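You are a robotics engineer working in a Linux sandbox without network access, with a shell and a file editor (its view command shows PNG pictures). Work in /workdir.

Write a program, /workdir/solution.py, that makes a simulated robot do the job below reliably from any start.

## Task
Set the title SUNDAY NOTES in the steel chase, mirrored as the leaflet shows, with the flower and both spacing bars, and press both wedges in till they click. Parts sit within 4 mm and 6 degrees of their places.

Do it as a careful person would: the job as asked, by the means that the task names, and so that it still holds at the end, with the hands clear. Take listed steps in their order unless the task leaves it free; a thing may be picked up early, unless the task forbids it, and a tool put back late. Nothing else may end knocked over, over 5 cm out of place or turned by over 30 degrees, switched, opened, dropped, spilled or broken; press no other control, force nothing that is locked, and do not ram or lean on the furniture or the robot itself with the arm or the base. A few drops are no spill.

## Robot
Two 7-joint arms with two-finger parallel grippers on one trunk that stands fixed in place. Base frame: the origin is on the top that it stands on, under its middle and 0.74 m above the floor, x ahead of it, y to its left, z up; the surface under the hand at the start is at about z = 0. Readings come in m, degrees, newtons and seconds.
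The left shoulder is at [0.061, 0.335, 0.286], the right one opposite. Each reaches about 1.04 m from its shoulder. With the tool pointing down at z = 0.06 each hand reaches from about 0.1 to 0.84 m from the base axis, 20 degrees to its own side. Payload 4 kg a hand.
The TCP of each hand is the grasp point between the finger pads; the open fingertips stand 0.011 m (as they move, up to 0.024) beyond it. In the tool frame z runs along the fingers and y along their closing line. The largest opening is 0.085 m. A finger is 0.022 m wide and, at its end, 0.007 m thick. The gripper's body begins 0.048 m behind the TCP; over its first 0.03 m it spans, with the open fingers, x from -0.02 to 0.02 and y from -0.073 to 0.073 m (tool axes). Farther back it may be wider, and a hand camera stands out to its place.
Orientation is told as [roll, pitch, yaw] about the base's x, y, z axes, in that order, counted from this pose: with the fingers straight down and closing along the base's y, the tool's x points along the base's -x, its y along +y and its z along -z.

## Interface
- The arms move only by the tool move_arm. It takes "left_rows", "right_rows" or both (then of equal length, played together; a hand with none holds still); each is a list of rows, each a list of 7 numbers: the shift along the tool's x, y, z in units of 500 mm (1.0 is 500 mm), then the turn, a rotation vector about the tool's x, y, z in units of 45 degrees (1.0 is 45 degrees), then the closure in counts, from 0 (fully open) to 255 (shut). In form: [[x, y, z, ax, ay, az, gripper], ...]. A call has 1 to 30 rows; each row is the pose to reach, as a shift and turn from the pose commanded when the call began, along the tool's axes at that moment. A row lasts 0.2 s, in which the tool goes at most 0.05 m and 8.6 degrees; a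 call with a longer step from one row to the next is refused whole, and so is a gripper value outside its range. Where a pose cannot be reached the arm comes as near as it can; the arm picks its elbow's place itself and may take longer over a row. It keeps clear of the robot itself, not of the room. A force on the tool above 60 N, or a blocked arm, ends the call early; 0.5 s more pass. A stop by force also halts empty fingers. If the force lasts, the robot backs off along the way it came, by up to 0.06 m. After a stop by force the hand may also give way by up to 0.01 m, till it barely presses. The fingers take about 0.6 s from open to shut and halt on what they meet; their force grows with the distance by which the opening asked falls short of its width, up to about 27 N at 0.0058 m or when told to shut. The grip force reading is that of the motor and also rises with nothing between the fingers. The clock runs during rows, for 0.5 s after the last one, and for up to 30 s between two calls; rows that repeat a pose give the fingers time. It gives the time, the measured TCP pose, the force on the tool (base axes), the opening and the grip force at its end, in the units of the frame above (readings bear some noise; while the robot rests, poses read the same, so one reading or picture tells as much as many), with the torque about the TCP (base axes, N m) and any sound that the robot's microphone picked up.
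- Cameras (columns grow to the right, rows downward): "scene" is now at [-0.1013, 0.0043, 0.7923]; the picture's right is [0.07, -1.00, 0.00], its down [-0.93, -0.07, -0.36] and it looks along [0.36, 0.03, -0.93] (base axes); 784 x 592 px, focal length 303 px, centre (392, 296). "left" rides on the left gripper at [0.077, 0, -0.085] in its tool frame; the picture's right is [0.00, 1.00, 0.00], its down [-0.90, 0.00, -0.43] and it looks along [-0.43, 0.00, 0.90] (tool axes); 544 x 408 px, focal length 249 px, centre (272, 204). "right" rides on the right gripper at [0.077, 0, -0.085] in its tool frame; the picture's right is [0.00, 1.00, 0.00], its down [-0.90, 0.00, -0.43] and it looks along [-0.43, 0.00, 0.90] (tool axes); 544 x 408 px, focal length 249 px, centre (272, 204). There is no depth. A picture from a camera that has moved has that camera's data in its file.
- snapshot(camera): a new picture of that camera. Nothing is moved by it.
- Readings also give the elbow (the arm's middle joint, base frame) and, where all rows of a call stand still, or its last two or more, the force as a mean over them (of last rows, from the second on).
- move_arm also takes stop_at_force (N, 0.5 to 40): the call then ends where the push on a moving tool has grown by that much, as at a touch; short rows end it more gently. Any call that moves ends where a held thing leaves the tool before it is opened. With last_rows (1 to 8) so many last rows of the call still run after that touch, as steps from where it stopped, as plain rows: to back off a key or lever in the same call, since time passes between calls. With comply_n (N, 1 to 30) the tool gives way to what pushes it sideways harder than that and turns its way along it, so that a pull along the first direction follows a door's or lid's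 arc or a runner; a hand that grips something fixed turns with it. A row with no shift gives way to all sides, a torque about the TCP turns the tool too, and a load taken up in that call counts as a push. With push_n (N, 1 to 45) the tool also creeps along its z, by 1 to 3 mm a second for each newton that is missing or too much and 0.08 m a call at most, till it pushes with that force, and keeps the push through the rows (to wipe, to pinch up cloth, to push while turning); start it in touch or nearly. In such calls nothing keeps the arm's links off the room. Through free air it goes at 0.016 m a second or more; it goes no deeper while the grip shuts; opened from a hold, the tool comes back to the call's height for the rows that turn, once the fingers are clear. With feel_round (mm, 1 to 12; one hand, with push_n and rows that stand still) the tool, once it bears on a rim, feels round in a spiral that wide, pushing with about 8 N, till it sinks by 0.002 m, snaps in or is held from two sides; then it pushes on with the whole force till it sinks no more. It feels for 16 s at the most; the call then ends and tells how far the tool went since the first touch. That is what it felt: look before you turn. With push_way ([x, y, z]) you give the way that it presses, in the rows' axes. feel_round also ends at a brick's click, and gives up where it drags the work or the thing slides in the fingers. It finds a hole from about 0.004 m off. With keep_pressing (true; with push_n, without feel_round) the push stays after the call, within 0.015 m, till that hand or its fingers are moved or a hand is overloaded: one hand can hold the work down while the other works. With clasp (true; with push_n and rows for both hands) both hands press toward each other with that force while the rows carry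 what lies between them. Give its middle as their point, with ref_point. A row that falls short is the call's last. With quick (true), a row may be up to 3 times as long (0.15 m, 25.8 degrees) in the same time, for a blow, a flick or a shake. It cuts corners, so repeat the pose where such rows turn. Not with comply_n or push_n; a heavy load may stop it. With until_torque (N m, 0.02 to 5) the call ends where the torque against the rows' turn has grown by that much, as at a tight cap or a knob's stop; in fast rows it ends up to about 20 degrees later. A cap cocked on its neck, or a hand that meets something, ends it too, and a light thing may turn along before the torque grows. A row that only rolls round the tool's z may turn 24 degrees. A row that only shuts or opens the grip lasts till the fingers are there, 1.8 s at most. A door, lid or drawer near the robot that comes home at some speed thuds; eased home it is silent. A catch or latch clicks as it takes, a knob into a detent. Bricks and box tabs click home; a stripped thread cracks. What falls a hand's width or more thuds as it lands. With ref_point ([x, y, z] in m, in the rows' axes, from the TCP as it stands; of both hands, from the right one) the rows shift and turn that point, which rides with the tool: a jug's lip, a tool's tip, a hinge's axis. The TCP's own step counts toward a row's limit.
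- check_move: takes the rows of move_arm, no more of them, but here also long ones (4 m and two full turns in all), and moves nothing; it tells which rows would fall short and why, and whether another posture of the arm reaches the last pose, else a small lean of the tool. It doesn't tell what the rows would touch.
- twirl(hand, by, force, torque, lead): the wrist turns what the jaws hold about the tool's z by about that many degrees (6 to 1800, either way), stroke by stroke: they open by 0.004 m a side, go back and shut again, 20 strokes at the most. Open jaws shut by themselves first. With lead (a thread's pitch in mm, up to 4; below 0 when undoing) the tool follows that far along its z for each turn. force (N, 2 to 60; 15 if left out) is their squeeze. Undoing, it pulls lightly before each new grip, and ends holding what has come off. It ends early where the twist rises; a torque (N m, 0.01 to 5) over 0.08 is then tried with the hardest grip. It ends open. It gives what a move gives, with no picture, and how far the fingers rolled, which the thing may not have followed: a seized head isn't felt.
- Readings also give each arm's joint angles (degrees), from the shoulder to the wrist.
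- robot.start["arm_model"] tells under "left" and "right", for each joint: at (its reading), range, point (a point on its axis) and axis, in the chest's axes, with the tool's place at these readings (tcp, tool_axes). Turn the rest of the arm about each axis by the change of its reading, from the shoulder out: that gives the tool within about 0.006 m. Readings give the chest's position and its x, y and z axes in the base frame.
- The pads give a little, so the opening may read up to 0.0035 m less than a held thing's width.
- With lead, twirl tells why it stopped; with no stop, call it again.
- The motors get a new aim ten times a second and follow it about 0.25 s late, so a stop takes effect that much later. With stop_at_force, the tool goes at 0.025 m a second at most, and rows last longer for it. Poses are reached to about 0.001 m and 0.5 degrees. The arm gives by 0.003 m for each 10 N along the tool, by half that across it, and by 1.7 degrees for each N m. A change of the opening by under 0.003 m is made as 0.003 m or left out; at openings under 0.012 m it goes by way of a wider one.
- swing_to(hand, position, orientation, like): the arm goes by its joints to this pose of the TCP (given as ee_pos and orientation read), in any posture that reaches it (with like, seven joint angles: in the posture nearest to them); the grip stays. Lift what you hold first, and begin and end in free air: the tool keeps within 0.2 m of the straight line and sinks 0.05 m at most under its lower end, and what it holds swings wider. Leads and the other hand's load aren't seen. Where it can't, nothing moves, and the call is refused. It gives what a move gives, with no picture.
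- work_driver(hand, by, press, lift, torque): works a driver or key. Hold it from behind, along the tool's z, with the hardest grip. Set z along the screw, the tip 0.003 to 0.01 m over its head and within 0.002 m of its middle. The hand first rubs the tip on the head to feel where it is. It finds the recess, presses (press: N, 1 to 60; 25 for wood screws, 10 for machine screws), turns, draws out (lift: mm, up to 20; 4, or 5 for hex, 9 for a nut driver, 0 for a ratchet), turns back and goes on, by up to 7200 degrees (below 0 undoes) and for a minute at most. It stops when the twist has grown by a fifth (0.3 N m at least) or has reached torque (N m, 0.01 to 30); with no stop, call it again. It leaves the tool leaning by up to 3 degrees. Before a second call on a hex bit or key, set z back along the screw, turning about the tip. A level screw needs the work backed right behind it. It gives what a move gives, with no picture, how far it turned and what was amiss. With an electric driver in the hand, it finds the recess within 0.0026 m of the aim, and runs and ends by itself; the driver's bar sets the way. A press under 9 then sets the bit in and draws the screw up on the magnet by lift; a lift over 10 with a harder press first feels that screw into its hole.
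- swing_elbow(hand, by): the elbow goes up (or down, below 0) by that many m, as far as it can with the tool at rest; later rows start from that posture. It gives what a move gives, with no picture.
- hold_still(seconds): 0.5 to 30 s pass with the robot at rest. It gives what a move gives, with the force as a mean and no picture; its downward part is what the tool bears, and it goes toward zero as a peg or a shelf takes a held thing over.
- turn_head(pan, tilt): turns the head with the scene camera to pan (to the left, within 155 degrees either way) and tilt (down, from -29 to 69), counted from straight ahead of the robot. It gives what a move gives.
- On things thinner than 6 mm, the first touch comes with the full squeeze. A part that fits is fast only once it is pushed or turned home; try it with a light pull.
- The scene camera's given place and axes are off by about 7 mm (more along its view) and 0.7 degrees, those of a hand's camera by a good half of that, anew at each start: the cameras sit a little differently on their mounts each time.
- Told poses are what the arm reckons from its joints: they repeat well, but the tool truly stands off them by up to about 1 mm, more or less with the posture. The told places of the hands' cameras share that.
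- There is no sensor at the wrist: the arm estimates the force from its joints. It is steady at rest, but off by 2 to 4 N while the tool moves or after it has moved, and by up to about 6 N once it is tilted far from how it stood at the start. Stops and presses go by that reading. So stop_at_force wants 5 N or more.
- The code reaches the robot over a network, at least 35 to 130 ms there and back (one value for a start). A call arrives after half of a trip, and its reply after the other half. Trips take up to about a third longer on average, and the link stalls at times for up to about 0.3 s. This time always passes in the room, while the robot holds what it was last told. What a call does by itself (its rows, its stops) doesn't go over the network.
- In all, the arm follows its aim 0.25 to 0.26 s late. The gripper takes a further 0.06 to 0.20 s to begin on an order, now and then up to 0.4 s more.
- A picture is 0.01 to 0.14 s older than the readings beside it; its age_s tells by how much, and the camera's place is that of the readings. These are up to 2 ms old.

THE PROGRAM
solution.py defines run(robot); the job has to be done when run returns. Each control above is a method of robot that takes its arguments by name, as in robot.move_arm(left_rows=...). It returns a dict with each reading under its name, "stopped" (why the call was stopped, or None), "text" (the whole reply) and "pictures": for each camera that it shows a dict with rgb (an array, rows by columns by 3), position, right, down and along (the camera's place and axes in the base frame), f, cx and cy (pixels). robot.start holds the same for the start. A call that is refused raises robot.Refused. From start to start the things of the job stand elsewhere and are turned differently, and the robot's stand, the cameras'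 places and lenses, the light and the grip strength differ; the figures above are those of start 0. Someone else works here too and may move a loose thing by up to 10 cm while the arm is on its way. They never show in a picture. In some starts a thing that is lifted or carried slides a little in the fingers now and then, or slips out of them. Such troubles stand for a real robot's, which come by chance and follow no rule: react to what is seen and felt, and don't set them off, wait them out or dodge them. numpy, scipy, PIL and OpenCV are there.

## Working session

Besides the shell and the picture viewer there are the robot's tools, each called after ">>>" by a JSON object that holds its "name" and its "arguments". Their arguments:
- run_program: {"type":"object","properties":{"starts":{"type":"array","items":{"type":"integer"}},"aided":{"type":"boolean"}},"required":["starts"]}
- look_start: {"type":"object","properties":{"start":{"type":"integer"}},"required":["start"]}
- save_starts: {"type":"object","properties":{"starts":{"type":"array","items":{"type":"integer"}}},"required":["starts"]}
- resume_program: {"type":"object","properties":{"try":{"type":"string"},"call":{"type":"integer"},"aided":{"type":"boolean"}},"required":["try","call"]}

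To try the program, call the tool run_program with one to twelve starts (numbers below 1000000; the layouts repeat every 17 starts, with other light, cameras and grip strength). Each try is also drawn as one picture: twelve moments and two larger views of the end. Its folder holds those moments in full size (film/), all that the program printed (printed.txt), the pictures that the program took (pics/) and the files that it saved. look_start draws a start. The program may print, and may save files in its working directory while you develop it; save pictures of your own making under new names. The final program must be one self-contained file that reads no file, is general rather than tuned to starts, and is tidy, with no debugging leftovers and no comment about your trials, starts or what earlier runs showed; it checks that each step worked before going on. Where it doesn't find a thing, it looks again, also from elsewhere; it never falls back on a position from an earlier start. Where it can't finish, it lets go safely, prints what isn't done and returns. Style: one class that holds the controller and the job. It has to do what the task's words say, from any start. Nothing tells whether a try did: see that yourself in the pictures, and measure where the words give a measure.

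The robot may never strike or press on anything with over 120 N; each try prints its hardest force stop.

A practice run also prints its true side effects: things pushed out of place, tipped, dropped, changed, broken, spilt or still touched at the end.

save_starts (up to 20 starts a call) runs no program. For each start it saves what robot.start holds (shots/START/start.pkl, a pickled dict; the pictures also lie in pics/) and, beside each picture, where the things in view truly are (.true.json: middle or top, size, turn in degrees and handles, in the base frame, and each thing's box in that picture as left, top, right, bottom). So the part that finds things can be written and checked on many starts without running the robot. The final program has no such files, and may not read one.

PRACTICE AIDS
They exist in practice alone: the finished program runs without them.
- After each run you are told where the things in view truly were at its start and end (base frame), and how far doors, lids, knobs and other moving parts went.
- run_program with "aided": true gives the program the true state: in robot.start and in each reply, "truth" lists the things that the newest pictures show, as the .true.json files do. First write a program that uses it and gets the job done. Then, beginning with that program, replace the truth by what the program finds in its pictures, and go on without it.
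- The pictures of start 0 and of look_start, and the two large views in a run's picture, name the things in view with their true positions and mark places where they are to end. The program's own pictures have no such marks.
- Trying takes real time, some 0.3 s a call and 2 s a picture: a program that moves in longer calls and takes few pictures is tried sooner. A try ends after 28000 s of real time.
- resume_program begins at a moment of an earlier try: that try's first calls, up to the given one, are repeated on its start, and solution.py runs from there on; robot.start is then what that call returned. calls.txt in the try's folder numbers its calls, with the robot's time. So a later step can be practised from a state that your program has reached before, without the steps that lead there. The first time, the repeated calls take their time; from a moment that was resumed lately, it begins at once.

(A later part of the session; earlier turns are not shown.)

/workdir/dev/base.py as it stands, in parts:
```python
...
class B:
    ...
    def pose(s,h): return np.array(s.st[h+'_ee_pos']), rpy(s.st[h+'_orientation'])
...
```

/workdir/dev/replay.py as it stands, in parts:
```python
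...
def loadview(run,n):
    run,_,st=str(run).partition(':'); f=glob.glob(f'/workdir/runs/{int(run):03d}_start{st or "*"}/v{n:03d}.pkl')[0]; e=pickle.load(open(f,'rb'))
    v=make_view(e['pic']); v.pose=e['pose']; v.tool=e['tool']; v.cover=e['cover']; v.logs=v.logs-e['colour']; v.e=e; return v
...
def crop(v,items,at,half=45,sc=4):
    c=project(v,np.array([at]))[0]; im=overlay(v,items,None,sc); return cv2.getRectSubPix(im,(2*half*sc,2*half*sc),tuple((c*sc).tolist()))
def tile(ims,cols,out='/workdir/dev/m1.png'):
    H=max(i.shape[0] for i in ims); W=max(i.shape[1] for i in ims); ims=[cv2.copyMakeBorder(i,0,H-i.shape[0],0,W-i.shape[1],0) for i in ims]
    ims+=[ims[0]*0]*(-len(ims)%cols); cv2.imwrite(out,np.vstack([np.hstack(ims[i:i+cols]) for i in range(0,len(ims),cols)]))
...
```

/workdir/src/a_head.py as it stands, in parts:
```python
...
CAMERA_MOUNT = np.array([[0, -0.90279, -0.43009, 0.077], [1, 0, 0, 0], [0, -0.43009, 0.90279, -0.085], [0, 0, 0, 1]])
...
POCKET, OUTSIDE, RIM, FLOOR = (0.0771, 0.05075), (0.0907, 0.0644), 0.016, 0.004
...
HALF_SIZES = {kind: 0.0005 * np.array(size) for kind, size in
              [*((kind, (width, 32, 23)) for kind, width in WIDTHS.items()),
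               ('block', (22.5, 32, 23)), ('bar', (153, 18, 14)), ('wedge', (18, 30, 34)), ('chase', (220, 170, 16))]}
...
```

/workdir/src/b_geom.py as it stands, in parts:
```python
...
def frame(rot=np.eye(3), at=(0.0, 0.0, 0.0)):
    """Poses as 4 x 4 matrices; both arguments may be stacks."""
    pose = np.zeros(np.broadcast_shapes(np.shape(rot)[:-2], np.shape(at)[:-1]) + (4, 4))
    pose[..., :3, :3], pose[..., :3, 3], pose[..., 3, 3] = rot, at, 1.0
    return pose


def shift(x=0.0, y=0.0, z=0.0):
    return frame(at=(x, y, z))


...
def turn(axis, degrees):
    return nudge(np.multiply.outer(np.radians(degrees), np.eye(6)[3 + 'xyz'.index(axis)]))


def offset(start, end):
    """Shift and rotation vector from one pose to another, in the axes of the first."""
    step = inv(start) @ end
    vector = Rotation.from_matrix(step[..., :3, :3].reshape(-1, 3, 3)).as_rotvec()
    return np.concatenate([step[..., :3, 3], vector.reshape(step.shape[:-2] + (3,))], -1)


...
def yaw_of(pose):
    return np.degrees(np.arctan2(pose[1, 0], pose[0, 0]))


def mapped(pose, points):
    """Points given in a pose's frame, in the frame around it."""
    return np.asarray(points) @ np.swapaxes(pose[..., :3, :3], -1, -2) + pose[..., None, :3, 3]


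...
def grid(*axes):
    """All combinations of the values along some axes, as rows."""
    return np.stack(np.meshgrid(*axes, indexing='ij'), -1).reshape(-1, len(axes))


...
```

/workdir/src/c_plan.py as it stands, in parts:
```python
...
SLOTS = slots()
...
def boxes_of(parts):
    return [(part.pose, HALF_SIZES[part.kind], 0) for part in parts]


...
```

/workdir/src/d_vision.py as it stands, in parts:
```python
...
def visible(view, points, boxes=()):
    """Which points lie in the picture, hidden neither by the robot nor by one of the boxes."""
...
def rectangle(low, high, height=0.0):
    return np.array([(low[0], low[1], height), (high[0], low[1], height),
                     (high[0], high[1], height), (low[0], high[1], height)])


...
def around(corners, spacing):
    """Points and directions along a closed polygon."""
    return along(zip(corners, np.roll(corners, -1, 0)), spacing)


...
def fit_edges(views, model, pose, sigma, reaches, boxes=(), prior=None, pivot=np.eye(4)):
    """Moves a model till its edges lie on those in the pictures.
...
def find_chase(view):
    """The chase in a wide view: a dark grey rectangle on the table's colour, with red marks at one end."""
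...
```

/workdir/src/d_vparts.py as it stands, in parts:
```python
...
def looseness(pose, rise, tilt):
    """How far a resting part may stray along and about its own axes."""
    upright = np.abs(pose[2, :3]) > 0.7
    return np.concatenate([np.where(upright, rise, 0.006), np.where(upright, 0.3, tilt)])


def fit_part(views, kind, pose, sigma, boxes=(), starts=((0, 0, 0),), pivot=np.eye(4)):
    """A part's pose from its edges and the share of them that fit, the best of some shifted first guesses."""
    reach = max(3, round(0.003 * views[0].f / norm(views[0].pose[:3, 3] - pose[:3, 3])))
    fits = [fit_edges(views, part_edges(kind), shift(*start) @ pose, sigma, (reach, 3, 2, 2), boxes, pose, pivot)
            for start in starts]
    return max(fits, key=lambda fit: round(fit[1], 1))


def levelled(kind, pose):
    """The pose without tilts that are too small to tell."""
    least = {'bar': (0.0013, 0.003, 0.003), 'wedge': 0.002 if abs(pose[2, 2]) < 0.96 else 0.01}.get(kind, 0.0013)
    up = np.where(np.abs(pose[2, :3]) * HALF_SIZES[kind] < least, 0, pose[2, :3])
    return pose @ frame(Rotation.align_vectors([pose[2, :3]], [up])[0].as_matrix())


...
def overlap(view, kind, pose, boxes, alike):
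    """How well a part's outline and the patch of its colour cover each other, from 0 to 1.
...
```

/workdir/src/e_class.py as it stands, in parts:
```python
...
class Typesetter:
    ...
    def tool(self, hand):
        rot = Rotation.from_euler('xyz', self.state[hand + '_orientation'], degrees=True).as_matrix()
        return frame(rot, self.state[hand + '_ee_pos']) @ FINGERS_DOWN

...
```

View /workdir/dev/m1.png

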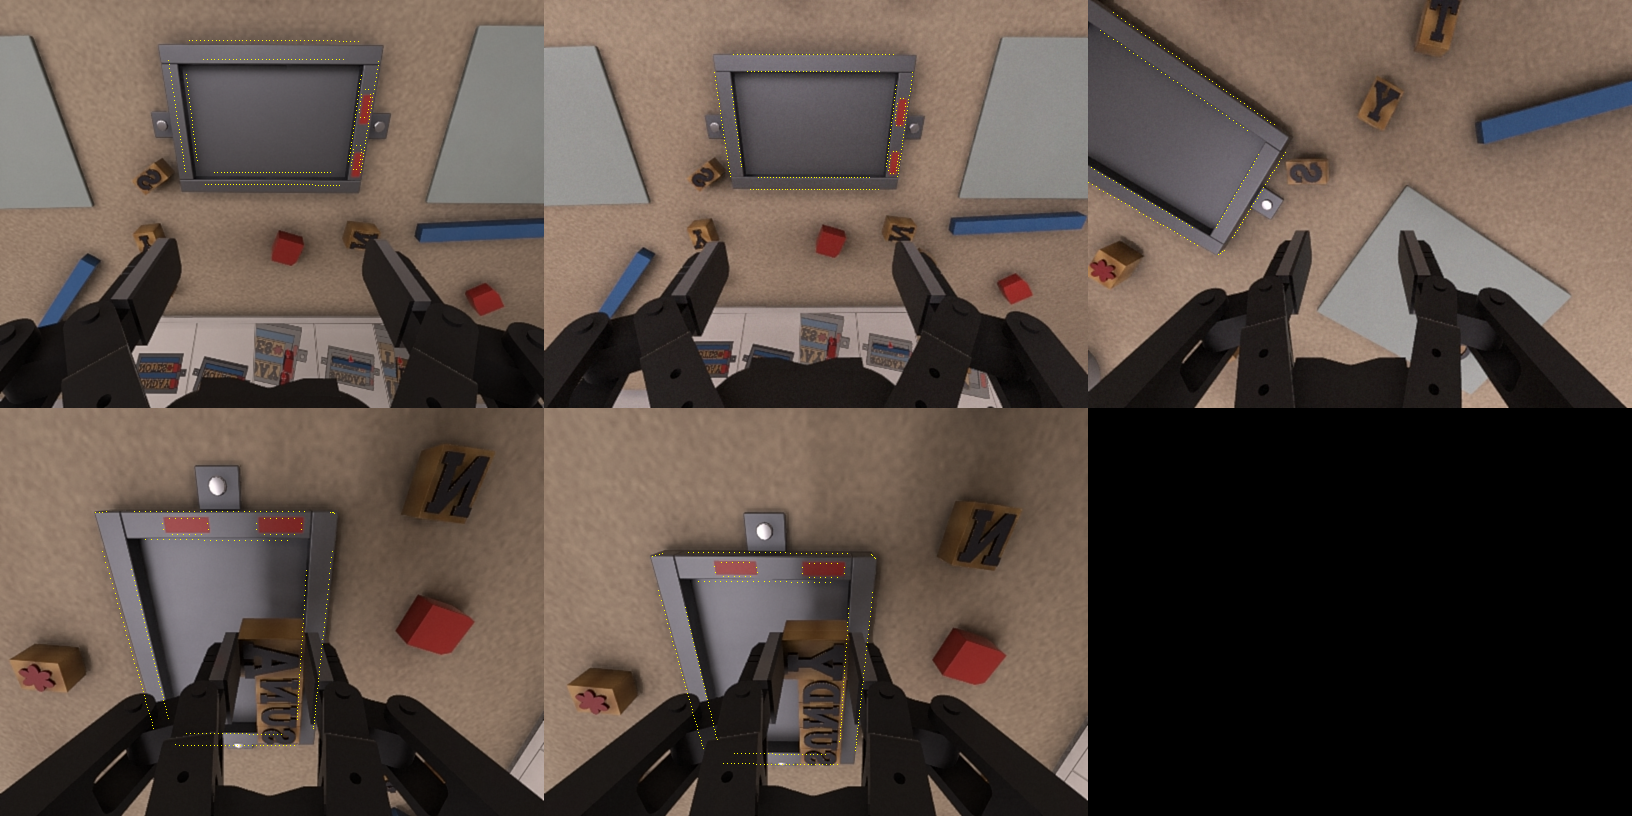

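```bash
cd /workdir; cat dev/lib.py | head -40; cat > /tmp/a.py <<'E'
import sys; sys.argv=['x']
exec(open('/workdir/dev/replay.py').read())
np.set_printoptions(suppress=True,precision=2,linewidth=200)
import glob
for f in sorted(glob.glob('/workdir/runs/034_start61/v*.pkl'))[:50]:
    n=int(f[-7:-4]); v=loadview('34:61',n); cam=v.e['camera']
    if cam=='scene': continue
    ch=v.e['chase']
    pts=mapped(ch,around(rectangle(np.negative(OUTSIDE),OUTSIDE,RIM),0.01)[0])
    vis=visible(v,pts).mean()
    if vis<0.4: continue
    l=v.e['load'].get(cam); boxes=[(v.tool@l.pose,HALF_SIZES[l.kind],0.001)] if l else []
    boxes+=[(ch@s,HALF_SIZES[k],0) for k,s in SLOTS[:v.e['seated']]]
    p,s=fit_edges([v],chase_edges,ch,np.array([.005,.005,.005,.03,.03,.03]),(6,4,3,2,2),boxes)
    o=offset(ch,p)
    print(n,cam,'vis %.2f'%vis,'share %.2f'%s,p[:3,3]*1e3,np.degrees(o[3:]), 'yaw %.2f'%yaw_of(p),'dist %.0f'%(1e3*norm(v.pose[:3,3]-ch[:3,3])), 'toolyaw %.0f'%yaw_of(inv(ch)@v.tool))
v=loadview('34:61',2); print(offset(CAMERA_MOUNT,inv(v.tool)@v.pose)*[1e3,1e3,1e3,57.3,57.3,57.3],v.f)
v=loadview('34:61',3); print(offset(CAMERA_MOUNT,inv(v.tool)@v.pose)*[1e3,1e3,1e3,57.3,57.3,57.3],v.f)
E
python /tmp/a.py
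```

```text
import pickle, json, glob, sys, time
for f in sorted(glob.glob('/workdir/src/[a-d]_*.py')): exec(compile(open(f).read(),f,'exec'))
np.set_printoptions(suppress=True,linewidth=170,precision=4)
def shot(s): return pickle.load(open(f'/workdir/shots/{s}/start.pkl','rb'))
def draw(im,view,pts,col=(0,255,0),sc=1):
    for p in project(view,pts): cv2.circle(im,tuple(np.round((p+0.5)*sc-0.5).astype(int).tolist()),1 if sc>1 else 0,col,-1)
0 right vis 0.68 share 0.86 [304.43   2.02  -7.38] [ 0.27  4.3  -0.3 ] yaw -90.14 dist 470 toolyaw -90
2 left vis 1.00 share 0.93 [304.1   -0.92   0.18] [0.52 0.28 0.05] yaw -89.79 dist 265 toolyaw -90
3 right vis 1.00 share 0.93 [304.15  -0.05   0.19] [ 0.65  0.14 -0.35] yaw -90.17 dist 276 toolyaw -90
4 right vis 0.69 share 0.79 [299.74   3.9   -9.68] [-6.85  0.7  -0.06] yaw -90.25 dist 281 toolyaw 125
5 right vis 0.45 share 0.83 [299.97   0.75  -8.9 ] [-7.5   0.08  0.08] yaw -90.08 dist 226 toolyaw 126
6 right vis 0.61 share 0.82 [304.74   0.11   0.13] [0.05 0.39 0.14] yaw -90.01 dist 182 toolyaw 180
7 right vis 0.69 share 0.91 [304.62   0.27   0.7 ] [ 0.66  0.79 -0.14] yaw -90.13 dist 198 toolyaw -180
11 right vis 0.77 share 0.85 [304.23  -0.25   0.34] [-0.1  -0.19 -0.09] yaw -90.09 dist 259 toolyaw -90
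12 right vis 0.60 share 0.63 [303.59   0.75   0.46] [-2.38  0.2  -0.38] yaw -90.38 dist 251 toolyaw -150
16 right vis 0.89 share 0.79 [304.41  -0.1   -0.61] [-0.02 -0.24 -0.18] yaw -90.19 dist 253 toolyaw 120
17 right vis 0.42 share 0.61 [304.45   0.42   0.39] [0.19 0.14 0.02] yaw -89.98 dist 247 toolyaw 119
18 right vis 0.42 share 0.78 [305.03   3.28   1.14] [ 0.58  1.05 -0.16] yaw -90.16 dist 208 toolyaw -0
19 right vis 0.56 share 0.73 [305.    -0.89   0.42] [0.04 0.17 0.22] yaw -90.09 dist 222 toolyaw -0
22 right vis 0.60 share 0.67 [304.83   0.78  -0.14] [-0.97  0.72  0.37] yaw -89.96 dist 195 toolyaw 0
23 right vis 0.68 share 0.73 [304.76   0.89  -0.52] [-1.06  0.67  0.11] yaw -90.07 dist 209 toolyaw -0
26 right vis 0.69 share 0.85 [304.38  -0.09  -0.13] [0.03 0.64 0.16] yaw -90.00 dist 184 toolyaw -0
27 right vis 0.71 share 0.74 [304.68  -0.67  -0.29] [-0.14  0.72  0.1 ] yaw -90.04 dist 200 toolyaw -0
30 left vis 0.55 share 0.47 [305.86   0.28   0.18] [ 0.41 -0.94  0.27] yaw -89.88 dist 189 toolyaw 180
31 left vis 0.61 share 0.63 [305.92  -0.09  -0.85] [-0.47 -1.26  0.1 ] yaw -89.75 dist 199 toolyaw 180
35 left vis 0.82 share 0.88 [306.44  -0.71   0.45] [ 1.16  0.56 -0.21] yaw -90.06 dist 193 toolyaw 120
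39 left vis 0.82 share 0.87 [306.54  -0.94   0.53] [ 1.24  0.4  -0.06] yaw -90.07 dist 194 toolyaw 120
43 left vis 0.52 share 0.57 [305.77   0.06  -0.38] [ 1.2  -0.11 -1.08] yaw -89.92 dist 210 toolyaw 180
44 left vis 0.82 share 0.88 [306.4   -0.82   0.34] [ 1.22  0.51 -1.24] yaw -90.07 dist 194 toolyaw 119
48 left vis 0.50 share 0.80 [304.93  -2.45   0.36] [ 0.53 -0.17  0.05] yaw -89.97 dist 154 toolyaw 0
49 left vis 0.53 share 0.85 [304.65  -2.91  -0.39] [ 1.05  0.75 -0.48] yaw -90.20 dist 167 toolyaw -1
[ 0.26  4.84  4.    0.15 -0.11 -0.32] 249.1
[ 2.53  1.54 -8.74  0.03  0.12  0.05] 249.1
```

>>> {"name": "save_starts", "arguments": {"starts": [57,58,60,61,62,63,64,65,66,67,68,69,70,71,72]}}

```text
shots/57: start.pkl, pics/000_scene.true.json, pics/000_right.true.json, pics/000_left.true.json
shots/58: start.pkl, pics/000_scene.true.json, pics/000_right.true.json, pics/000_left.true.json
shots/60: start.pkl, pics/000_scene.true.json, pics/000_right.true.json, pics/000_left.true.json
shots/61: start.pkl, pics/000_scene.true.json, pics/000_right.true.json, pics/000_left.true.json
shots/62: start.pkl, pics/000_scene.true.json, pics/000_right.true.json, pics/000_left.true.json
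shots/63: start.pkl, pics/000_scene.true.json, pics/000_right.true.json, pics/000_left.true.json
shots/64: start.pkl, pics/000_scene.true.json, pics/000_right.true.json, pics/000_left.true.json
shots/65: start.pkl, pics/000_scene.true.json, pics/000_right.true.json, pics/000_left.true.json
shots/66: start.pkl, pics/000_scene.true.json, pics/000_right.true.json, pics/000_left.true.json
shots/67: start.pkl, pics/000_scene.true.json, pics/000_right.true.json, pics/000_left.true.json
shots/68: start.pkl, pics/000_scene.true.json, pics/000_right.true.json, pics/000_left.true.json
shots/69: start.pkl, pics/000_scene.true.json, pics/000_right.true.json, pics/000_left.true.json
shots/70: start.pkl, pics/000_scene.true.json, pics/000_right.true.json, pics/000_left.true.json
shots/71: start.pkl, pics/000_scene.true.json, pics/000_right.true.json, pics/000_left.true.json
shots/72: start.pkl, pics/000_scene.true.json, pics/000_right.true.json, pics/000_left.true.json
```

```bash
cd /workdir; ls runs | grep -E "^02[3-9]|^030" | tr '\n' ' '; ls shots | tr '\n' ' '; python - <<'E'
import json,glob
f=glob.glob('/workdir/shots/43/pics/*scene*.true.json')+glob.glob('/workdir/shots/43/*scene*.true.json'); print(f)
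t=json.load(open(f[0])); 
t=t if isinstance(t,list) else t.get('things',t)
print([x for x in t if 'chase' in x['name']])
E
```

```text
023_start18 023_start20 023_start27 023_start31 024_start18 024_start20 024_start22 024_start24 024_start31 024_start33 025_start19 025_start21 025_start23 025_start25 025_start26 025_start28 025_start29 025_start33 026_start28 026_start30 026_start32 026_start34 026_start35 026_start36 026_start37 026_start38 026_start39 026_start40 026_start41 026_start42 027_start39 028_start21 029_start21 030_start43 030_start44 030_start45 030_start46 030_start47 030_start48 030_start49 030_start50 030_start51 030_start57 030_start58 030_start60 0 1 10 11 12 13 14 15 16 17 18 19 2 20 21 22 23 24 25 26 27 28 29 3 30 31 32 33 34 35 36 37 38 39 4 40 41 42 43 44 45 46 47 48 49 5 50 51 52 53 54 55 56 57 58 6 60 61 62 63 64 65 66 67 68 69 7 70 71 72 8 9 ['/workdir/shots/43/pics/000_scene.true.json']
[]
```

```bash
cd /workdir; python - <<'E'
import json,glob
t=json.load(open('/workdir/shots/43/pics/000_scene.true.json')); 
t=t if isinstance(t,list) else t.get('things',t)
print([x['name'] for x in t]); print(t[0])
E
tail -5 runs/034_start61/printed.txt | cut -c1-300; grep -n "truth" dev/*.py | head -20
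```

```text
['letter s block', 'letter u block', 'letter n block', 'letter d block', 'letter a block', 'letter y block', 'spacing bar', 'letter n block', 'letter o block', 'letter t block', 'letter e block', 'letter s block', 'flower block', 'spacing bar', 'locking wedge', 'locking wedge']
{'name': 'letter s block', 'centre': [0.238, -0.361, 0.017], 'size': [0.019, 0.032, 0.023], 'yaw': 5.0, 'tilt': 0, 'foot_top_z': [0.005, 0.028], 'box': [513, 277, 529, 288]}
Trouble: the chase does not show where it should
Trouble: the wedge is upside down
The title is set, and both wedges have clicked.
truth of 16 worst mm/yaw/tilt [3.2 2.3 0. ] clicks 2
seated 16 time  841 pictures 108 cpu 80
dev/collect.py:18:    tr=d.state['truth']; tr=tr['things'] if isinstance(tr,dict) else tr
dev/collect.py:22:            d.parts.append(Record(kind=NAMES[t['name']],pose=shift(*t['centre'])@turn('z',t['yaw'])@turn('y',90 if t['tilt']>60 else 0),truth=t))
dev/collect.py:29:            R=shift(*c)@turn('z',part.truth['yaw']+yaw)@FINGERS_DOWN@turn('y',-tilt)
dev/collect.py:39:                    log.append(dict(hand=hand,pic=pic,pose=v.pose,tool=v.tool,aim=d.aim[hand],read=d.tool(hand),truth=part.truth,kind=part.kind,colour=d.colours[hand],tilt=tilt))
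dev/drops.py:21:                super().call(name,**{h+'_rows':rows}); t=self.robot.snapshot(camera=h).get('truth') or []
dev/e14.py:61:        a=self.rel(part.pose); super().drag(part,hold); self.state={**self.state,**self.robot.snapshot(camera=hold.hand)}; tr=self.truth(hold.hand,part)
dev/e7.py:116:'''        n=self.n; a=(part.kind,part.pose.copy()); c=time.process_time(); super().puzzle_out(part,view); tr=self.truth(view.camera,part)
dev/e7.py:117:        pickle.dump(dict(views=list(range(n,self.n+1)),kind=a[0],pose=a[1],known=[p for p in self.parts if p.sure and p is not part],truth=tr),open('p%03d.pkl'%n,'wb'))
dev/e7.py:119:    def truth(self,camera,part):
dev/e7.py:120:        t=[x for x in self.state.get('truth') or [] if x['name'] in TN and colour_of(TN[x['name']])==colour_of(part.kind)]
dev/glyphs.py:9:        t=x['truth']
dev/logs.py:17:    for v in logviews(run): g.setdefault((v.e['kind'],tuple(v.e['truth']['centre'])),[]).append(v)
dev/mock.py:8:        s.start['truth']=json.load(open(f'/workdir/shots/{n}/pics/000_scene.true.json'))['things']
dev/mock.py:13:        s.calls+=1; r=dict(stopped=None,text='',time_s=s.t,truth=s.start['truth'],pictures={})
dev/probe1.py:8:        r=robot.snapshot(camera='left'); t=[x for x in r['truth'] if 'bar' in x['name']]; t=min(t,key=lambda x:norm(x['centre']-seat[:3,3]))
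dev/t10.py:8:    vs=logviews(run); truth={tuple(v.e['truth']['centre']):v.e['truth'] for v in vs}
dev/t10.py:9:    for t in json.load(open(f'/workdir/shots/{s}/pics/000_scene.true.json'))['things']: truth.setdefault(tuple(t['centre']),t)
dev/t10.py:10:    truth=[t for t in truth.values() if t['name'] in NAMES]
dev/t10.py:15:            t=min(truth,key=lambda t:norm(p.pose[:2,3]-t['centre'][:2])); dist=norm(p.pose[:2,3]-t['centre'][:2]); k=NAMES[t['name']]
dev/t11.py:7:    truth=[t for t in json.load(open(f'/workdir/shots/{s}/pics/000_scene.true.json'))['things'] if t['name'] in NAMES]
```

```bash
cd /workdir; cat > dev/t40.py <<'E'
import sys,re; runs=sys.argv[1:]; sys.argv=['x']
exec(open('/workdir/dev/replay.py').read())
np.set_printoptions(suppress=True,precision=2,linewidth=200)
out=[]
for d in runs:
    r=d.split('/')[-1]; run='%d:%s'%(int(r[:3]),r[9:])
    tr=open(d+'/trace.txt').read()
    prior={}
    for n in map(int,re.findall(r'v(\d+) chase',tr)[:2]):
        v=loadview(run,n)
        if v.e['seated'] or any(v.e['load'].values()): continue
        p,s=fit_edges([v],chase_edges,find_chase(v),np.array([0.004, 0.002, 0.0003, 0.002, 0.002, 0.02]),(3,3,2,2)); prior[v.e['camera']]=frame(at=p[:3,3])@turn('z',yaw_of(p))
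    for n in map(int,re.findall(r'v(\d+) load moved',tr)):
        v=loadview(run,n); cam=v.e['camera']; l=v.e['load'][cam]; ch=v.e['chase']
        pose,grip=v.tool@l.pose,None
        boxes=[(v.tool@l.pose,HALF_SIZES[l.kind],0.001)]+[(ch@s,HALF_SIZES[k],0) for k,s in SLOTS[:v.e['seated']]]+boxes_of(v.e['parts'])
        out.append(dict(run=run,n=n,prior=prior[cam],priors=prior,boxes=boxes,kind=l.kind,cam=cam,seated=v.e['seated']))
pickle.dump(out,open('/workdir/dev/setviews.pkl','wb')); print(len(out))
E
python dev/t40.py runs/026_* runs/030_* runs/034_*
cat > dev/t41.py <<'E'
import sys,re; sys.argv=['x']
exec(open('/workdir/dev/replay.py').read())
np.set_printoptions(suppress=True,precision=2,linewidth=200)
S=pickle.load(open('/workdir/dev/setviews.pkl','rb'))
M={'A':([0.0002,0.002,0.0003,0.002,0.002,0.02],(3,3,2,2)),'B':([0.002,0.002,0.0003,0.002,0.002,0.02],(3,3,2,2)),'C':([0.002,0.002,0.0003,0.002,0.002,0.004],(4,3,2,2)),'D':([0.002,0.002,0.001,0.008,0.008,0.004],(4,3,2,2)),'E':([0.0002,0.002,0.0003,0.002,0.002,0.003],(4,3,2,2))}
R={m:[] for m in M}
for s in S:
    v=loadview(s['run'],s['n']); ref=np.mean([yaw_of(inv(s['prior'])@p) for p in s['priors'].values()])
    for m,(sg,re_) in M.items():
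        p,sh=fit_edges([v],chase_edges,s['prior'],np.array(sg),re_,s['boxes']); o=offset(s['prior'],p)
        R[m].append([*o[:3]*1e3,np.degrees(o[5]),sh])
pickle.dump(R,open('/tmp/R.pkl','wb'))
for m in M:
    a=np.array(R[m]); print(m,'rms',np.sqrt((a[:,:4]**2).mean(0)),'max',np.abs(a[:,:4]).max(0),'share pct',np.percentile(a[:,4],[0,1,5,50]))
E
time python dev/t41.py
```

```text
597
A rms [0.27 0.86 0.25 0.18] max [1.07 2.94 0.95 1.07] share pct [0.24 0.41 0.48 0.71]
B rms [0.67 0.81 0.19 0.15] max [2.36 2.36 0.69 0.57] share pct [0.41 0.44 0.49 0.74]
C rms [0.68 0.82 0.2  0.08] max [2.37 2.26 0.68 0.27] share pct [0.4  0.44 0.49 0.74]
D rms [0.65 0.86 0.53 0.07] max [2.53 2.32 1.52 0.26] share pct [0.42 0.46 0.51 0.75]
E rms [0.27 0.84 0.25 0.06] max [1.08 2.3  0.95 0.21] share pct [0.24 0.4  0.48 0.71]
real	1m6.005s
user	1m5.482s
sys	0m0.566s
```

```bash
cd /workdir; python - <<'E'
exec(open('dev/ed.py').read())
E
cat dev/ed.py; awk '/ v10[0-9]| v11[0-9]| v12[0-9]|TROUBLE|take /' runs/034_start67/trace.txt | sed -n '/v101/,$p' | cut -c1-170 | head -70
```

```text
def sub(p,*pairs):
    p=p if p.startswith('/') else '/workdir/'+p
    s=open(p).read()
    for a,b in zip(pairs[::2],pairs[1::2]):
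        assert a in s,(p,a); s=s.replace(a,b)
    open(p,'w').write(s)
def cut(p,start,end,new):
    p='/workdir/'+p; s=open(p).read(); a=s.index(start); b=s.index(end,a) if end else len(s); open(p,'w').write(s[:a]+new+s[b:])
 685   v101 load moved [-0.3 -0.  -0.8] [ 0.  -1.4 -0.1]
 685   v101 chase [ 0.3 -1.4 -0.5] 0.01
 704   v102: wedge bar?
 711   PUZZLE v102-105 wedge -> wedge True [-127.7  161.4    9.5] [1.0, -0.0, 0.0] tilt 90 ('true', 'wedge', array([-128.8,  160.9,    8.7]), 90) cpu 6
 733 take wedge right [-127.7  161.4    9.5] ROLL lean 35 cost 2.1
 733   v106: wedge bar?
 740   taken True v107 [466.8 277.8  10.3] tilt 0.0 width 30.1
 744 TROUBLE RuntimeError: stopped in row 19 (right hand): the held thing left the tool; the commanded  ['advance', 'put_aside', 'put_aside', 'sweep_to', 'go']
 751   v108: bar? wedge
 754 take wedge right [169.9 107.1  15.2] SET lean 0 cost 0.6
 754   v109: bar? wedge
 761   taken True v110 [412.5 -21.   16. ] tilt 0.0 width 30.1
 766   v111 load moved [-1.3 -0.3 -0.3] [ 0.2  3.9 -0.1]
 766   v111 chase [-0.3  0.7 -0.4] 0.06
 770 TROUBLE RuntimeError: stopped in row 8 (right hand): the force on the tool changed by as much as w ['advance', 'set_part', 'guide']
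 784   v112 chase [-0.7  0.   0. ] -0.25
 784 inspect v112 15 -> 15 [] worst mm 1.5 yaw 0.9 share 0.79 match 0.71
 790 take wedge right [175.6  35.8  17. ] SET lean 0 cost 0.5
 790   v113: bar? wedge
 797   taken True v114 [340.8 -26.6  16. ] tilt 0.0 width 30.1
 805   v115 load moved [-1.3 -0.3 -0.4] [0.1 4.  0. ]
 805   v115 chase [-0.3  0.8 -0.4] 0.02
 808 TROUBLE RuntimeError: stopped in row 7 (right hand): the force on the tool changed by as much as w ['advance', 'set_part', 'guide']
 823   v116 chase [-0.5 -0.1 -0.1] -0.26
 823 inspect v116 15 -> 15 [] worst mm 2.8 yaw 0.8 share 0.73 match 0.69
 829 take wedge right [175.3  35.9  17.1] SET lean 0 cost 0.5
 829   v117: bar? wedge
 836   taken True v118 [342.  -27.5  16. ] tilt 0.0 width 30.1
 843 TROUBLE RuntimeError: the wedge is upside down ['advance', 'set_part', 'measure_load', 'measure_load']
 858   v120 chase [ 0.1  0.1 -0.1] -0.10
 861   v121 chase [0.  0.1 0.1] -0.07
 864   v122 chase [ 0.4 -0.  -0. ] 0.21
 864 inspect v122 15 -> 15 [] worst mm 4.1 yaw 0.7 share 0.77 match 0.70
 868   v123: bar? wedge block?
 876   PUZZLE v123-126 wedge -> wedge False [176.8  35.3  13.5] [-0.0, -0.0, -1.0] tilt 180 ('true', 'wedge', array([177. ,  34.7,  16.2]), 180) cpu 4
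 883   v127: bar? wedge block?
 891   PUZZLE v127-130 wedge -> wedge True [176.9  35.1  17.4] [-0.0, -0.0, -1.0] tilt 180 ('true', 'wedge', array([177. ,  34.7,  16.2]), 180) cpu 4
 907 take wedge right [176.9  35.1  17.4] ROLL lean 35 cost 3.3
 946 take wedge right [139.1 104.5   8.9] ROLL lean 35 cost 1.6
 966 take wedge right [140. 105.  17.] SET lean 0 cost 1.0
```

```bash
cd /workdir; tail -3 runs/034_start67/printed.txt; grep -h "PUZZLE.*wedge" runs/0[23]*/trace.txt | awk '{ for(i=1;i<=NF;i++) if($i=="tilt") t=$(i+1); n=split($0,a,"]\\), "); split(a[n],b,")"); ok=($7=="True"); print $7, (t<30?"up":t>150?"down":"side"), (b[1]<30?"up":b[1]>150?"down":"side") }' | sort | uniq -c; grep -l "p[0-9]*.pkl\|'p\*" dev/*.py
```

```text
The title is set, and both wedges have clicked.
truth of 16 worst mm/yaw/tilt [2.2 0.8 0. ] clicks 2
seated 16 time 1002 pictures 142 cpu 136
      1 35.1 up up
      1 35.4 up up
      1 35.9 up up
      1 False down down
      9 False side side
      3 False side up
      1 True down down
      1 True down up
    145 True side side
     10 True side up
      6 True up up
dev/fitgrip.py
dev/t1.py
dev/t3.py
```

```bash
cd /workdir; cat > /tmp/a.py <<'E'
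import sys; sys.argv=['x']
exec(open('/workdir/dev/replay.py').read())
ims=[]
for run,n in [('34:67',111),('34:67',115),('34:67',119),('34:67',101),('34:61',90),('34:61',107)]:
    v=loadview(run,n); l=v.e['load'][v.e['camera']]; P=v.tool@l.pose
    im=crop(v,[],P[:3,3],60,4); cv2.putText(im,'%s v%d'%(run,n),(3,14),0,0.5,(0,255,255)); ims.append(im)
tile(ims,3)
E
python /tmp/a.py
```

```text
(no output)
```

View /workdir/dev/m1.png

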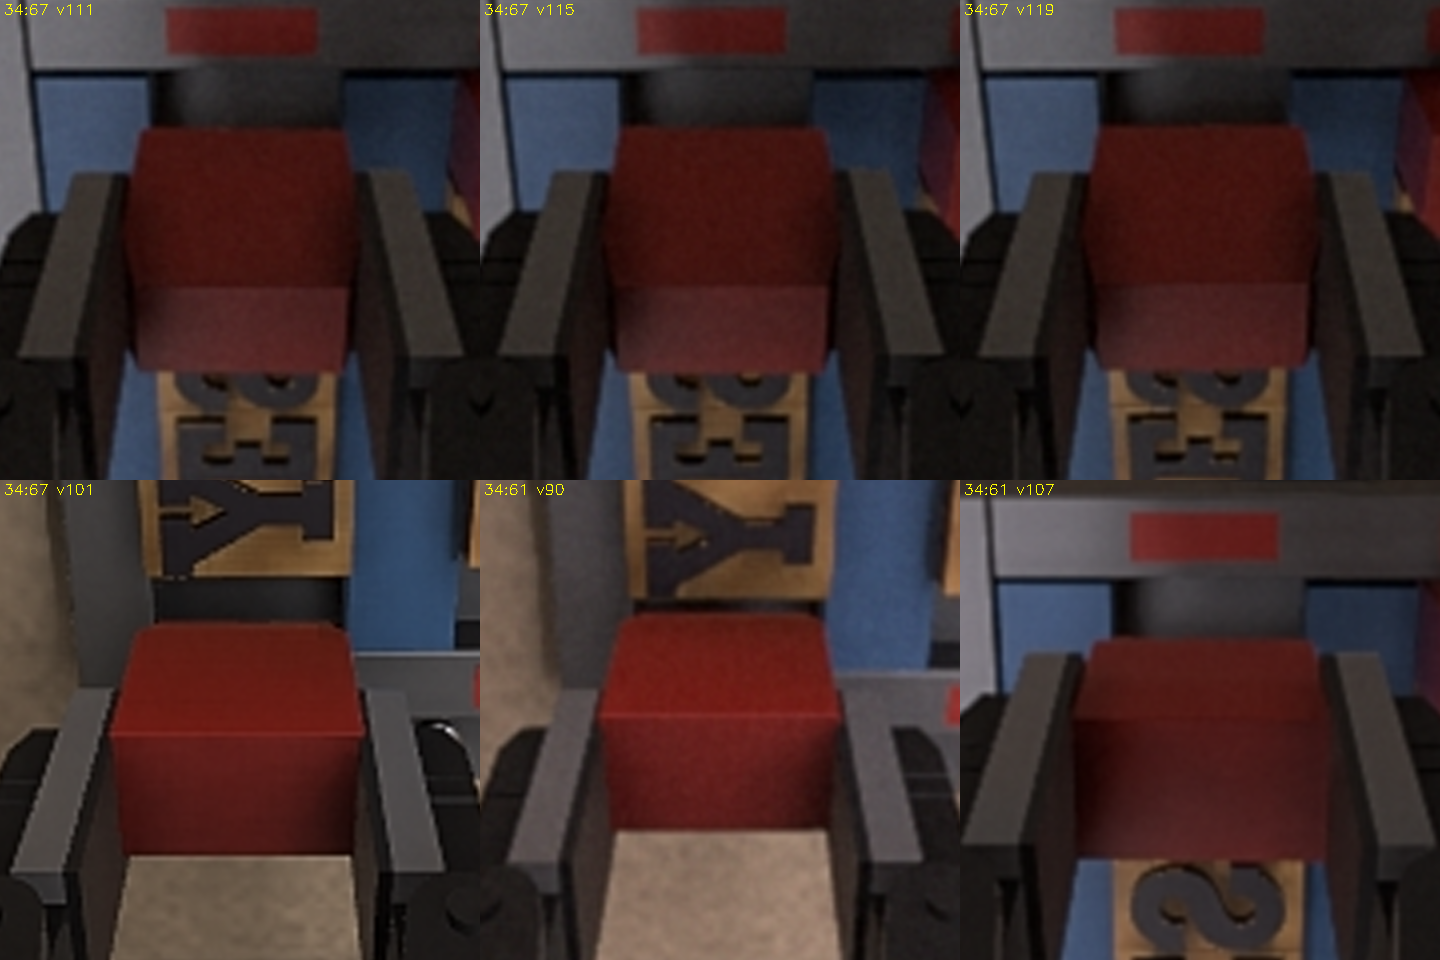

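```bash
cd /workdir; cat > dev/t42.py <<'E'
import sys,re; sys.argv=['x']
exec(open('/workdir/dev/replay.py').read())
np.set_printoptions(suppress=True,precision=2,linewidth=200)
W=[]
for d in sorted(glob.glob('/workdir/runs/0[23]*')):
    try: tr=open(d+'/trace.txt').read()
    except OSError: continue
    r=d.split('/')[-1]; run='%d:%s'%(int(r[:3]),r[9:])
    if int(r[:3])<20: continue
    for f in sorted(glob.glob(d+'/v*.pkl'))[60:]:
        e=pickle.load(open(f,'rb')); l=e['load'].get(e['camera'])
        if l and l.kind=='wedge': W.append((run,int(f[-7:-4])))
pickle.dump(W,open('/workdir/dev/wedgeviews.pkl','wb')); print(len(W))
E
python dev/t42.py
cat > dev/t43.py <<'E'
import sys,re; sys.argv=['x']
exec(open('/workdir/dev/replay.py').read())
np.set_printoptions(suppress=True,precision=2,linewidth=200)
W=pickle.load(open('/workdir/dev/wedgeviews.pkl','rb')); R=[]
for run,n in W:
    v=loadview(run,n); load=v.e['load'][v.e['camera']]
    pose, grip = v.tool @ load.pose, shift(*(inv(load.pose) @ shift(z=0.018))[:3, 3])
    sigma = np.array([0.003, 0.0007, 0.001, 0.01, 0.1, 0.01])
    starts = grid((0, -0.003, 0.003), [0], (0, -0.004)) @ pose[:3, :3].T
    p,s=fit_part([v],'wedge',pose,sigma,(),starts,grip)
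    f=turn('x',180)
    p1,s1=fit_part([v],'wedge',p@f,sigma,(),starts)
    p2,s2=fit_part([v],'wedge',pose@f,sigma,(),starts,f@grip)
    R.append((run,n,s,s1,s2,overlap(v,'wedge',p,[],[]),overlap(v,'wedge',p2,[],[]),offset(pose,p)*[1e3,1e3,1e3,57,57,57],offset(pose@f,p2)*[1e3,1e3,1e3,57,57,57]))
R.sort(key=lambda r:r[2]-r[4])
for r in R[:16]+R[-3:]: print(r[:2],np.array(r[2:7]),r[7],r[8])
E
python dev/t43.py
```

```text
161
('25:29', 188) [0.7  0.91 0.95 0.84 0.86] [-1.43 -0.45 -0.45  0.05  2.21  0.16] [ 0.86  0.04 -0.45  0.   -0.96 -0.09]
('34:67', 119) [0.85 0.98 0.98 0.87 0.87] [-1.74 -0.42 -0.35 -0.05  3.73  0.16] [ 0.39  0.05 -0.73 -0.14 -2.59 -0.12]
('34:61', 90) [0.77 0.88 0.86 0.92 0.95] [ 1.95 -0.44 -1.51  0.03  1.54 -0.06] [-0.07 -0.08 -0.01 -0.08 -2.32  0.03]
('34:67', 115) [0.83 0.91 0.91 0.86 0.87] [-1.26 -0.31 -0.37  0.11  3.95  0.01] [ 0.84  0.   -0.76  0.13 -2.65  0.04]
('34:67', 111) [0.85 0.89 0.89 0.84 0.86] [-1.35 -0.32 -0.34  0.23  3.93 -0.1 ] [ 0.65 -0.   -0.95  0.25 -2.17  0.17]
('20:7', 117) [0.85 0.78 0.88 0.78 0.83] [ 0.33  0.13 -0.12 -0.17 -1.25 -0.11] [ 1.18  0.   -1.    0.17 -5.47  0.06]
('20:7', 120) [0.76 0.78 0.78 0.68 0.68] [-0.34  0.08 -0.74 -0.09 10.8   0.13] [ 1.27 -0.05 -0.27  0.06 -8.05 -0.07]
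('30:60', 102) [0.89 0.85 0.9  0.95 0.95] [ 0.09  0.04 -0.96  0.03 -0.82  0.07] [-1.16  0.03 -1.44  0.22 -0.95 -0.01]
('26:39', 154) [0.9  0.85 0.91 0.98 0.95] [ 0.68 -0.02 -0.27  0.05 -1.57  0.05] [-0.76 -0.02 -1.87 -0.06  0.29 -0.08]
('25:33', 176) [0.89 0.89 0.89 0.96 0.97] [-0.17  0.02 -0.79 -0.02 -1.49 -0.03] [-1.65 -0.29 -1.19 -0.28  0.2   0.07]
('21:3', 86) [0.86 0.84 0.86 0.8  0.8 ] [ 0.42 -0.11 -0.49  0.05  2.78  0.17] [ 2.18  0.04 -0.95 -0.11 -1.44 -0.11]
('34:61', 98) [0.87 0.88 0.86 0.95 0.95] [ 0.04  0.   -0.22  0.06 -0.75  0.02] [-1.85  0.02 -1.29  0.17 -0.08  0.06]
('24:22', 187) [0.88 0.89 0.87 0.98 0.97] [-0.   -0.06 -0.4   0.09 -1.44  0.02] [-1.59  0.1  -1.54  0.16 -0.09  0.05]
('24:33', 205) [0.98 0.85 0.97 0.91 0.91] [ 0.04 -0.02 -0.9   0.11  0.75  0.09] [ 1.49  0.04 -1.8   0.05 -2.48 -0.01]
('20:7', 132) [0.84 0.86 0.82 0.84 0.85] [-1.1  -0.04 -1.59 -0.11  8.74 -0.04] [ 0.96 -0.05 -0.57  0.1  -7.34 -0.03]
('34:67', 101) [0.87 0.86 0.85 0.97 0.97] [-0.26 -0.   -0.77  0.02 -1.37 -0.1 ] [-1.67 -0.03 -1.34  0.11  0.1   0.14]
('20:7', 110) [0.86 0.56 0.56 0.65 0.65] [-0.17 -0.3   0.14 -0.01 -3.76 -0.06] [ 2.01  0.34 -2.47 -0.15  8.5   0.08]
('22:14', 155) [0.88 0.55 0.57 0.82 0.8 ] [ 0.34 -0.04 -0.55 -0.06  3.64 -0.04] [ 1.22  0.03 -1.73 -0.01 -0.96  0.04]
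('24:33', 253) [0.95 0.68 0.63 0.77 0.79] [-0.31 -0.02  1.22 -0.04 -4.07 -0.02] [-1.21  0.   -2.46 -0.01 -0.36  0.05]
```

```bash
cd /workdir; grep "PUZZLE.*wedge" runs/0[23]*/trace.txt | grep -E "tilt (1[5-8][0-9]|[0-9]|[12][0-9]) " | cut -c1-200
cat > dev/t44.py <<'E'
import sys,re; sys.argv=['x']
exec(open('/workdir/dev/replay.py').read())
np.set_printoptions(suppress=True,precision=2,linewidth=200)
R=[]
for d in sorted(glob.glob('/workdir/runs/0[23]*')):
    try: tr=open(d+'/trace.txt').read()
    except OSError: continue
    r=d.split('/')[-1]; run='%d:%s'%(int(r[:3]),r[9:])
    if int(r[:3])<24: continue
    for n in map(int,re.findall(r'take wedge .* SET .*\n.*\n.*taken True v(\d+)',tr)):
        vs=[loadview(run,n-1),loadview(run,n)]; e=vs[1].e
        part=min([p for p in e['parts'] if p.kind=='wedge'],key=lambda p:norm(p.pose[:3,3]-vs[1].tool[:3,3]))
        boxes=boxes_of([p for p in e['parts'] if p is not part]); o=[]
        for pose in (part.pose,part.pose@turn('x',180)):
            pose = fit_part(vs, 'wedge', pose, looseness(pose, 0.004, 0.15), boxes)[0]
            pose, share = fit_part(vs, 'wedge', levelled('wedge', pose), looseness(pose, 0.004, 1e-4), boxes)
            o+=[share,1e3*pose[2,3]]
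        R.append((run,n,*o))
R.sort(key=lambda r:r[2]-r[4])
for r in R[:16]+R[-3:]: print(r[:2],np.array(r[2:]))
print(len(R))
E
python dev/t44.py
```

```text
runs/024_start18/trace.txt:1121   PUZZLE v174-177 wedge -> wedge True [-44.4  42.   44.6] [-0.0, 0.0, 1.0] tilt 0 ('true', 'wedge', array([-44.7,  42.1,  44.1]), 0) cpu 3
runs/024_start24/trace.txt:1086   PUZZLE v158-161 wedge -> wedge True [-39.  -63.8  32.1] [-0.0, -0.0, 1.0] tilt 0 ('true', 'wedge', array([-38. , -63.3,  31.9]), 0) cpu 3
runs/025_start29/trace.txt:1271   PUZZLE v190-192 wedge -> wedge True [142.6  70.5  16.7] [0.0, -0.0, -1.0] tilt 180 None cpu 2
runs/025_start33/trace.txt:1090   PUZZLE v170-173 wedge -> wedge True [-35.3  30.8  43.9] [-0.0, -0.0, 1.0] tilt 0 ('true', 'wedge', array([-35.2,  30.4,  43.3]), 0) cpu 5
runs/026_start38/trace.txt: 647   PUZZLE v89-92 wedge -> wedge True [ 32.6 -80.2  16.9] [-0.0, -0.0, 1.0] tilt 0 ('true', 'wedge', array([ 34. , -82. ,  16.4]), 0) cpu 3
runs/031_start50/trace.txt:1234   PUZZLE v124-127 wedge -> wedge True [-67.7 -16.2  22.5] [0.0, 0.0, 1.0] tilt 0 ('true', 'wedge', array([-67.8, -16.1,  21.6]), 0) cpu 7
runs/034_start61/trace.txt: 703   PUZZLE v92-95 wedge -> wedge True [-140.4   71.3   17.6] [-0.0, 0.0, 1.0] tilt 0 ('true', 'wedge', array([-140.6,   71.1,   17.5]), 0) cpu 3
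runs/034_start67/trace.txt: 876   PUZZLE v123-126 wedge -> wedge False [176.8  35.3  13.5] [-0.0, -0.0, -1.0] tilt 180 ('true', 'wedge', array([177. ,  34.7,  16.2]), 180) cpu 4
runs/034_start67/trace.txt: 891   PUZZLE v127-130 wedge -> wedge True [176.9  35.1  17.4] [-0.0, -0.0, -1.0] tilt 180 ('true', 'wedge', array([177. ,  34.7,  16.2]), 180) cpu 4
('25:29', 187) [ 0.85 10.46  0.96 17.62]
('34:67', 114) [ 0.81 10.15  0.91 17.79]
('34:67', 118) [ 0.83 10.06  0.92 18.13]
('34:67', 110) [ 0.77 10.35  0.86 17.61]
('30:46', 106) [ 0.83 17.03  0.85 24.64]
('34:70', 96) [ 0.89 21.94  0.91 29.12]
('25:29', 201) [ 0.87 16.92  0.88 24.18]
('26:36', 101) [ 0.88 21.1   0.89 28.78]
('34:70', 88) [ 0.9  21.68  0.91 29.34]
('24:31', 235) [ 0.84 17.73  0.85 25.49]
('34:71', 92) [ 0.84 17.17  0.85 24.67]
('24:33', 228) [ 0.83 17.53  0.84 25.49]
('26:36', 97) [ 0.85 16.75  0.86 24.33]
('30:48', 123) [ 0.73 20.43  0.74 28.18]
('26:35', 103) [ 0.89 17.24  0.89 25.08]
('34:63', 112) [ 0.89 17.45  0.9  25.29]
('26:38', 87) [ 0.95 16.52  0.68 20.18]
('24:33', 216) [ 0.97 16.97  0.69 19.79]
('34:72', 83) [ 0.96 17.03  0.68 20.22]
139
```

```bash
cd /workdir; for s in 63 66; do grep -B7 -A9 "E does not sit" runs/034_start$s/trace.txt | cut -c1-150; echo; done; grep -h "sits . False" runs/02[6]*/trace.txt runs/030*/trace.txt | cut -c1-120
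```

```text
 445 take E right [-142.1  -71.1   11.7] SET lean 0 cost 0.4
 445   v65: wedge wedge block? * bar? E
 451   taken True v66 [235.7 190.6  10.5] tilt 0.0 width 32.0
 458   v67 load moved [0.7 0.2 0.1] [-0.1 -0.9  0.1]
 458   v67 chase [-0.6  1.2 -0.3] 0.14
 466   let go [-0.9  0.2  0.4] [ 0.1  0.  -0. ] force [0.1 0.5 0.2]
 467   v68 sits E False [-1.2 -0.2  1.2] [ 0.2  2.3 -0.5] 0.7 0.33
 467 TROUBLE RuntimeError: the E does not sit in its place ['advance', 'set_part']
 468 examine E [ -3.8 -15.   15.9] 0
 471   v69: wedge wedge block? * bar? E
 479   PUZZLE v69-72 E -> E True [ -5.5 -15.4  16. ] [-0.0, 0.0, 1.0] tilt 0 ('true', 'E', array([ -4.9, -15.3,  16. ]), 0) cpu 3
 486   v73 chase [-0.4  0.3  0.1] -0.21
 486 inspect v73 11 -> 11 [] worst mm 2.9 yaw 0.3 share 0.84 match 0.74
 486 examine block [261.6 276.2  13.6] 0
 490   v74: wedge wedge S * bar?
 494 take S right [264.8 277.8  11. ] SET lean 0 cost 0.3
 494   v75: wedge wedge S * bar?

 466 take E left [-176.1   35.9   10.4] SET lean 10 cost 1.0
 466   v67: wedge wedge * bar E bar? block
 473   taken True v68 [339.9 124.6  11.4] tilt 0.0 width 31.9
 479   v69 load moved [-1.3  0.  -0.2] [ 0.   0.4 -0. ]
 479   v69 chase [ 0.6  1.  -0.1] 0.04
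 486   let go [-1.5  0.3  1.4] [ 0.1 -0.   0.1] force [-3.1 -2.   1. ]
 487   v70 sits E False [-0.4 -1.9 -0.2] [0.3 0.8 1.7] 0.6 0.28
 487 TROUBLE RuntimeError: the E does not sit in its place ['advance', 'set_part']
 488 examine E [ -4.4 -15.   16.9] 0
 491   v71: wedge wedge * bar bar? block E
 499   PUZZLE v71-74 E -> E True [ -7.5 -17.1  16. ] [0.0, 0.0, 1.0] tilt 0 ('true', 'E', array([ -7.6, -16.6,  15.9]), 0) cpu 3
 505 take E left [ -7.5 -17.1  16. ] SET lean 0 cost 0.9
 505   v75: wedge wedge * bar bar? block E
 512   taken True v76 [288.3 -42.8  14.4] tilt 0.0 width 31.9
 514   v77 load moved [-0.7 -0.  -0. ] [ 0.1 -0.2 -0. ]
 514   v77 chase [ 0.4  0.9 -0.4] 0.22
 522   let go [-1.1  0.4  0.8] [-0.1 -0.   0.1] force [-2.2 -1.4  0.6]

 396   v55 sits O False [-0.2 -0.6  0.5] [-0.7 -1.6  1.9] 0.37 0.08
 417   v58 sits O False [-3.8 -0.9 -0.1] [-0.1 -0.2  3.8] 0.97 0.91
```

```bash
cd /workdir; cat > /tmp/a.py <<'E'
import sys; sys.argv=['x']
exec(open('/workdir/dev/replay.py').read())
ims=[]
for run,n in [('34:63',68),('34:66',70),('34:65',60)]:
    v=loadview(run,n); k,s=SLOTS[v.e['seated']]; P=v.e['chase']@s
    p,sh=fit_part([v],k,P,looseness(P,0.002,0.03),[(v.e['chase']@s,HALF_SIZES[k],0) for k,s in SLOTS[:v.e['seated']]],[(0,0,0),-0.004*P[:3,1]])
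    for it in ([],[(k,p)]):
        im=crop(v,it,P[:3,3],50,5); cv2.putText(im,'%s v%d'%(run,n),(3,14),0,0.5,(0,255,255)); ims.append(np.uint8(255*(im/255)**0.7))
tile(ims[::2]+ims[1::2],3)
E
python /tmp/a.py; grep -h "sits . True" runs/02[6]*/trace.txt runs/03[04]*/trace.txt | awk '{print $NF, $4}' | sort -n | head -20 | tr '\n' ';'
```

```text
0.51 S;0.56 S;0.57 S;0.61 N;0.61 N;0.63 S;0.63 S;0.64 S;0.64 S;0.65 S;0.66 S;0.66 S;0.67 S;0.67 S;0.67 S;0.67 S;0.67 S;0.68 D;0.68 S;0.68 S;
```

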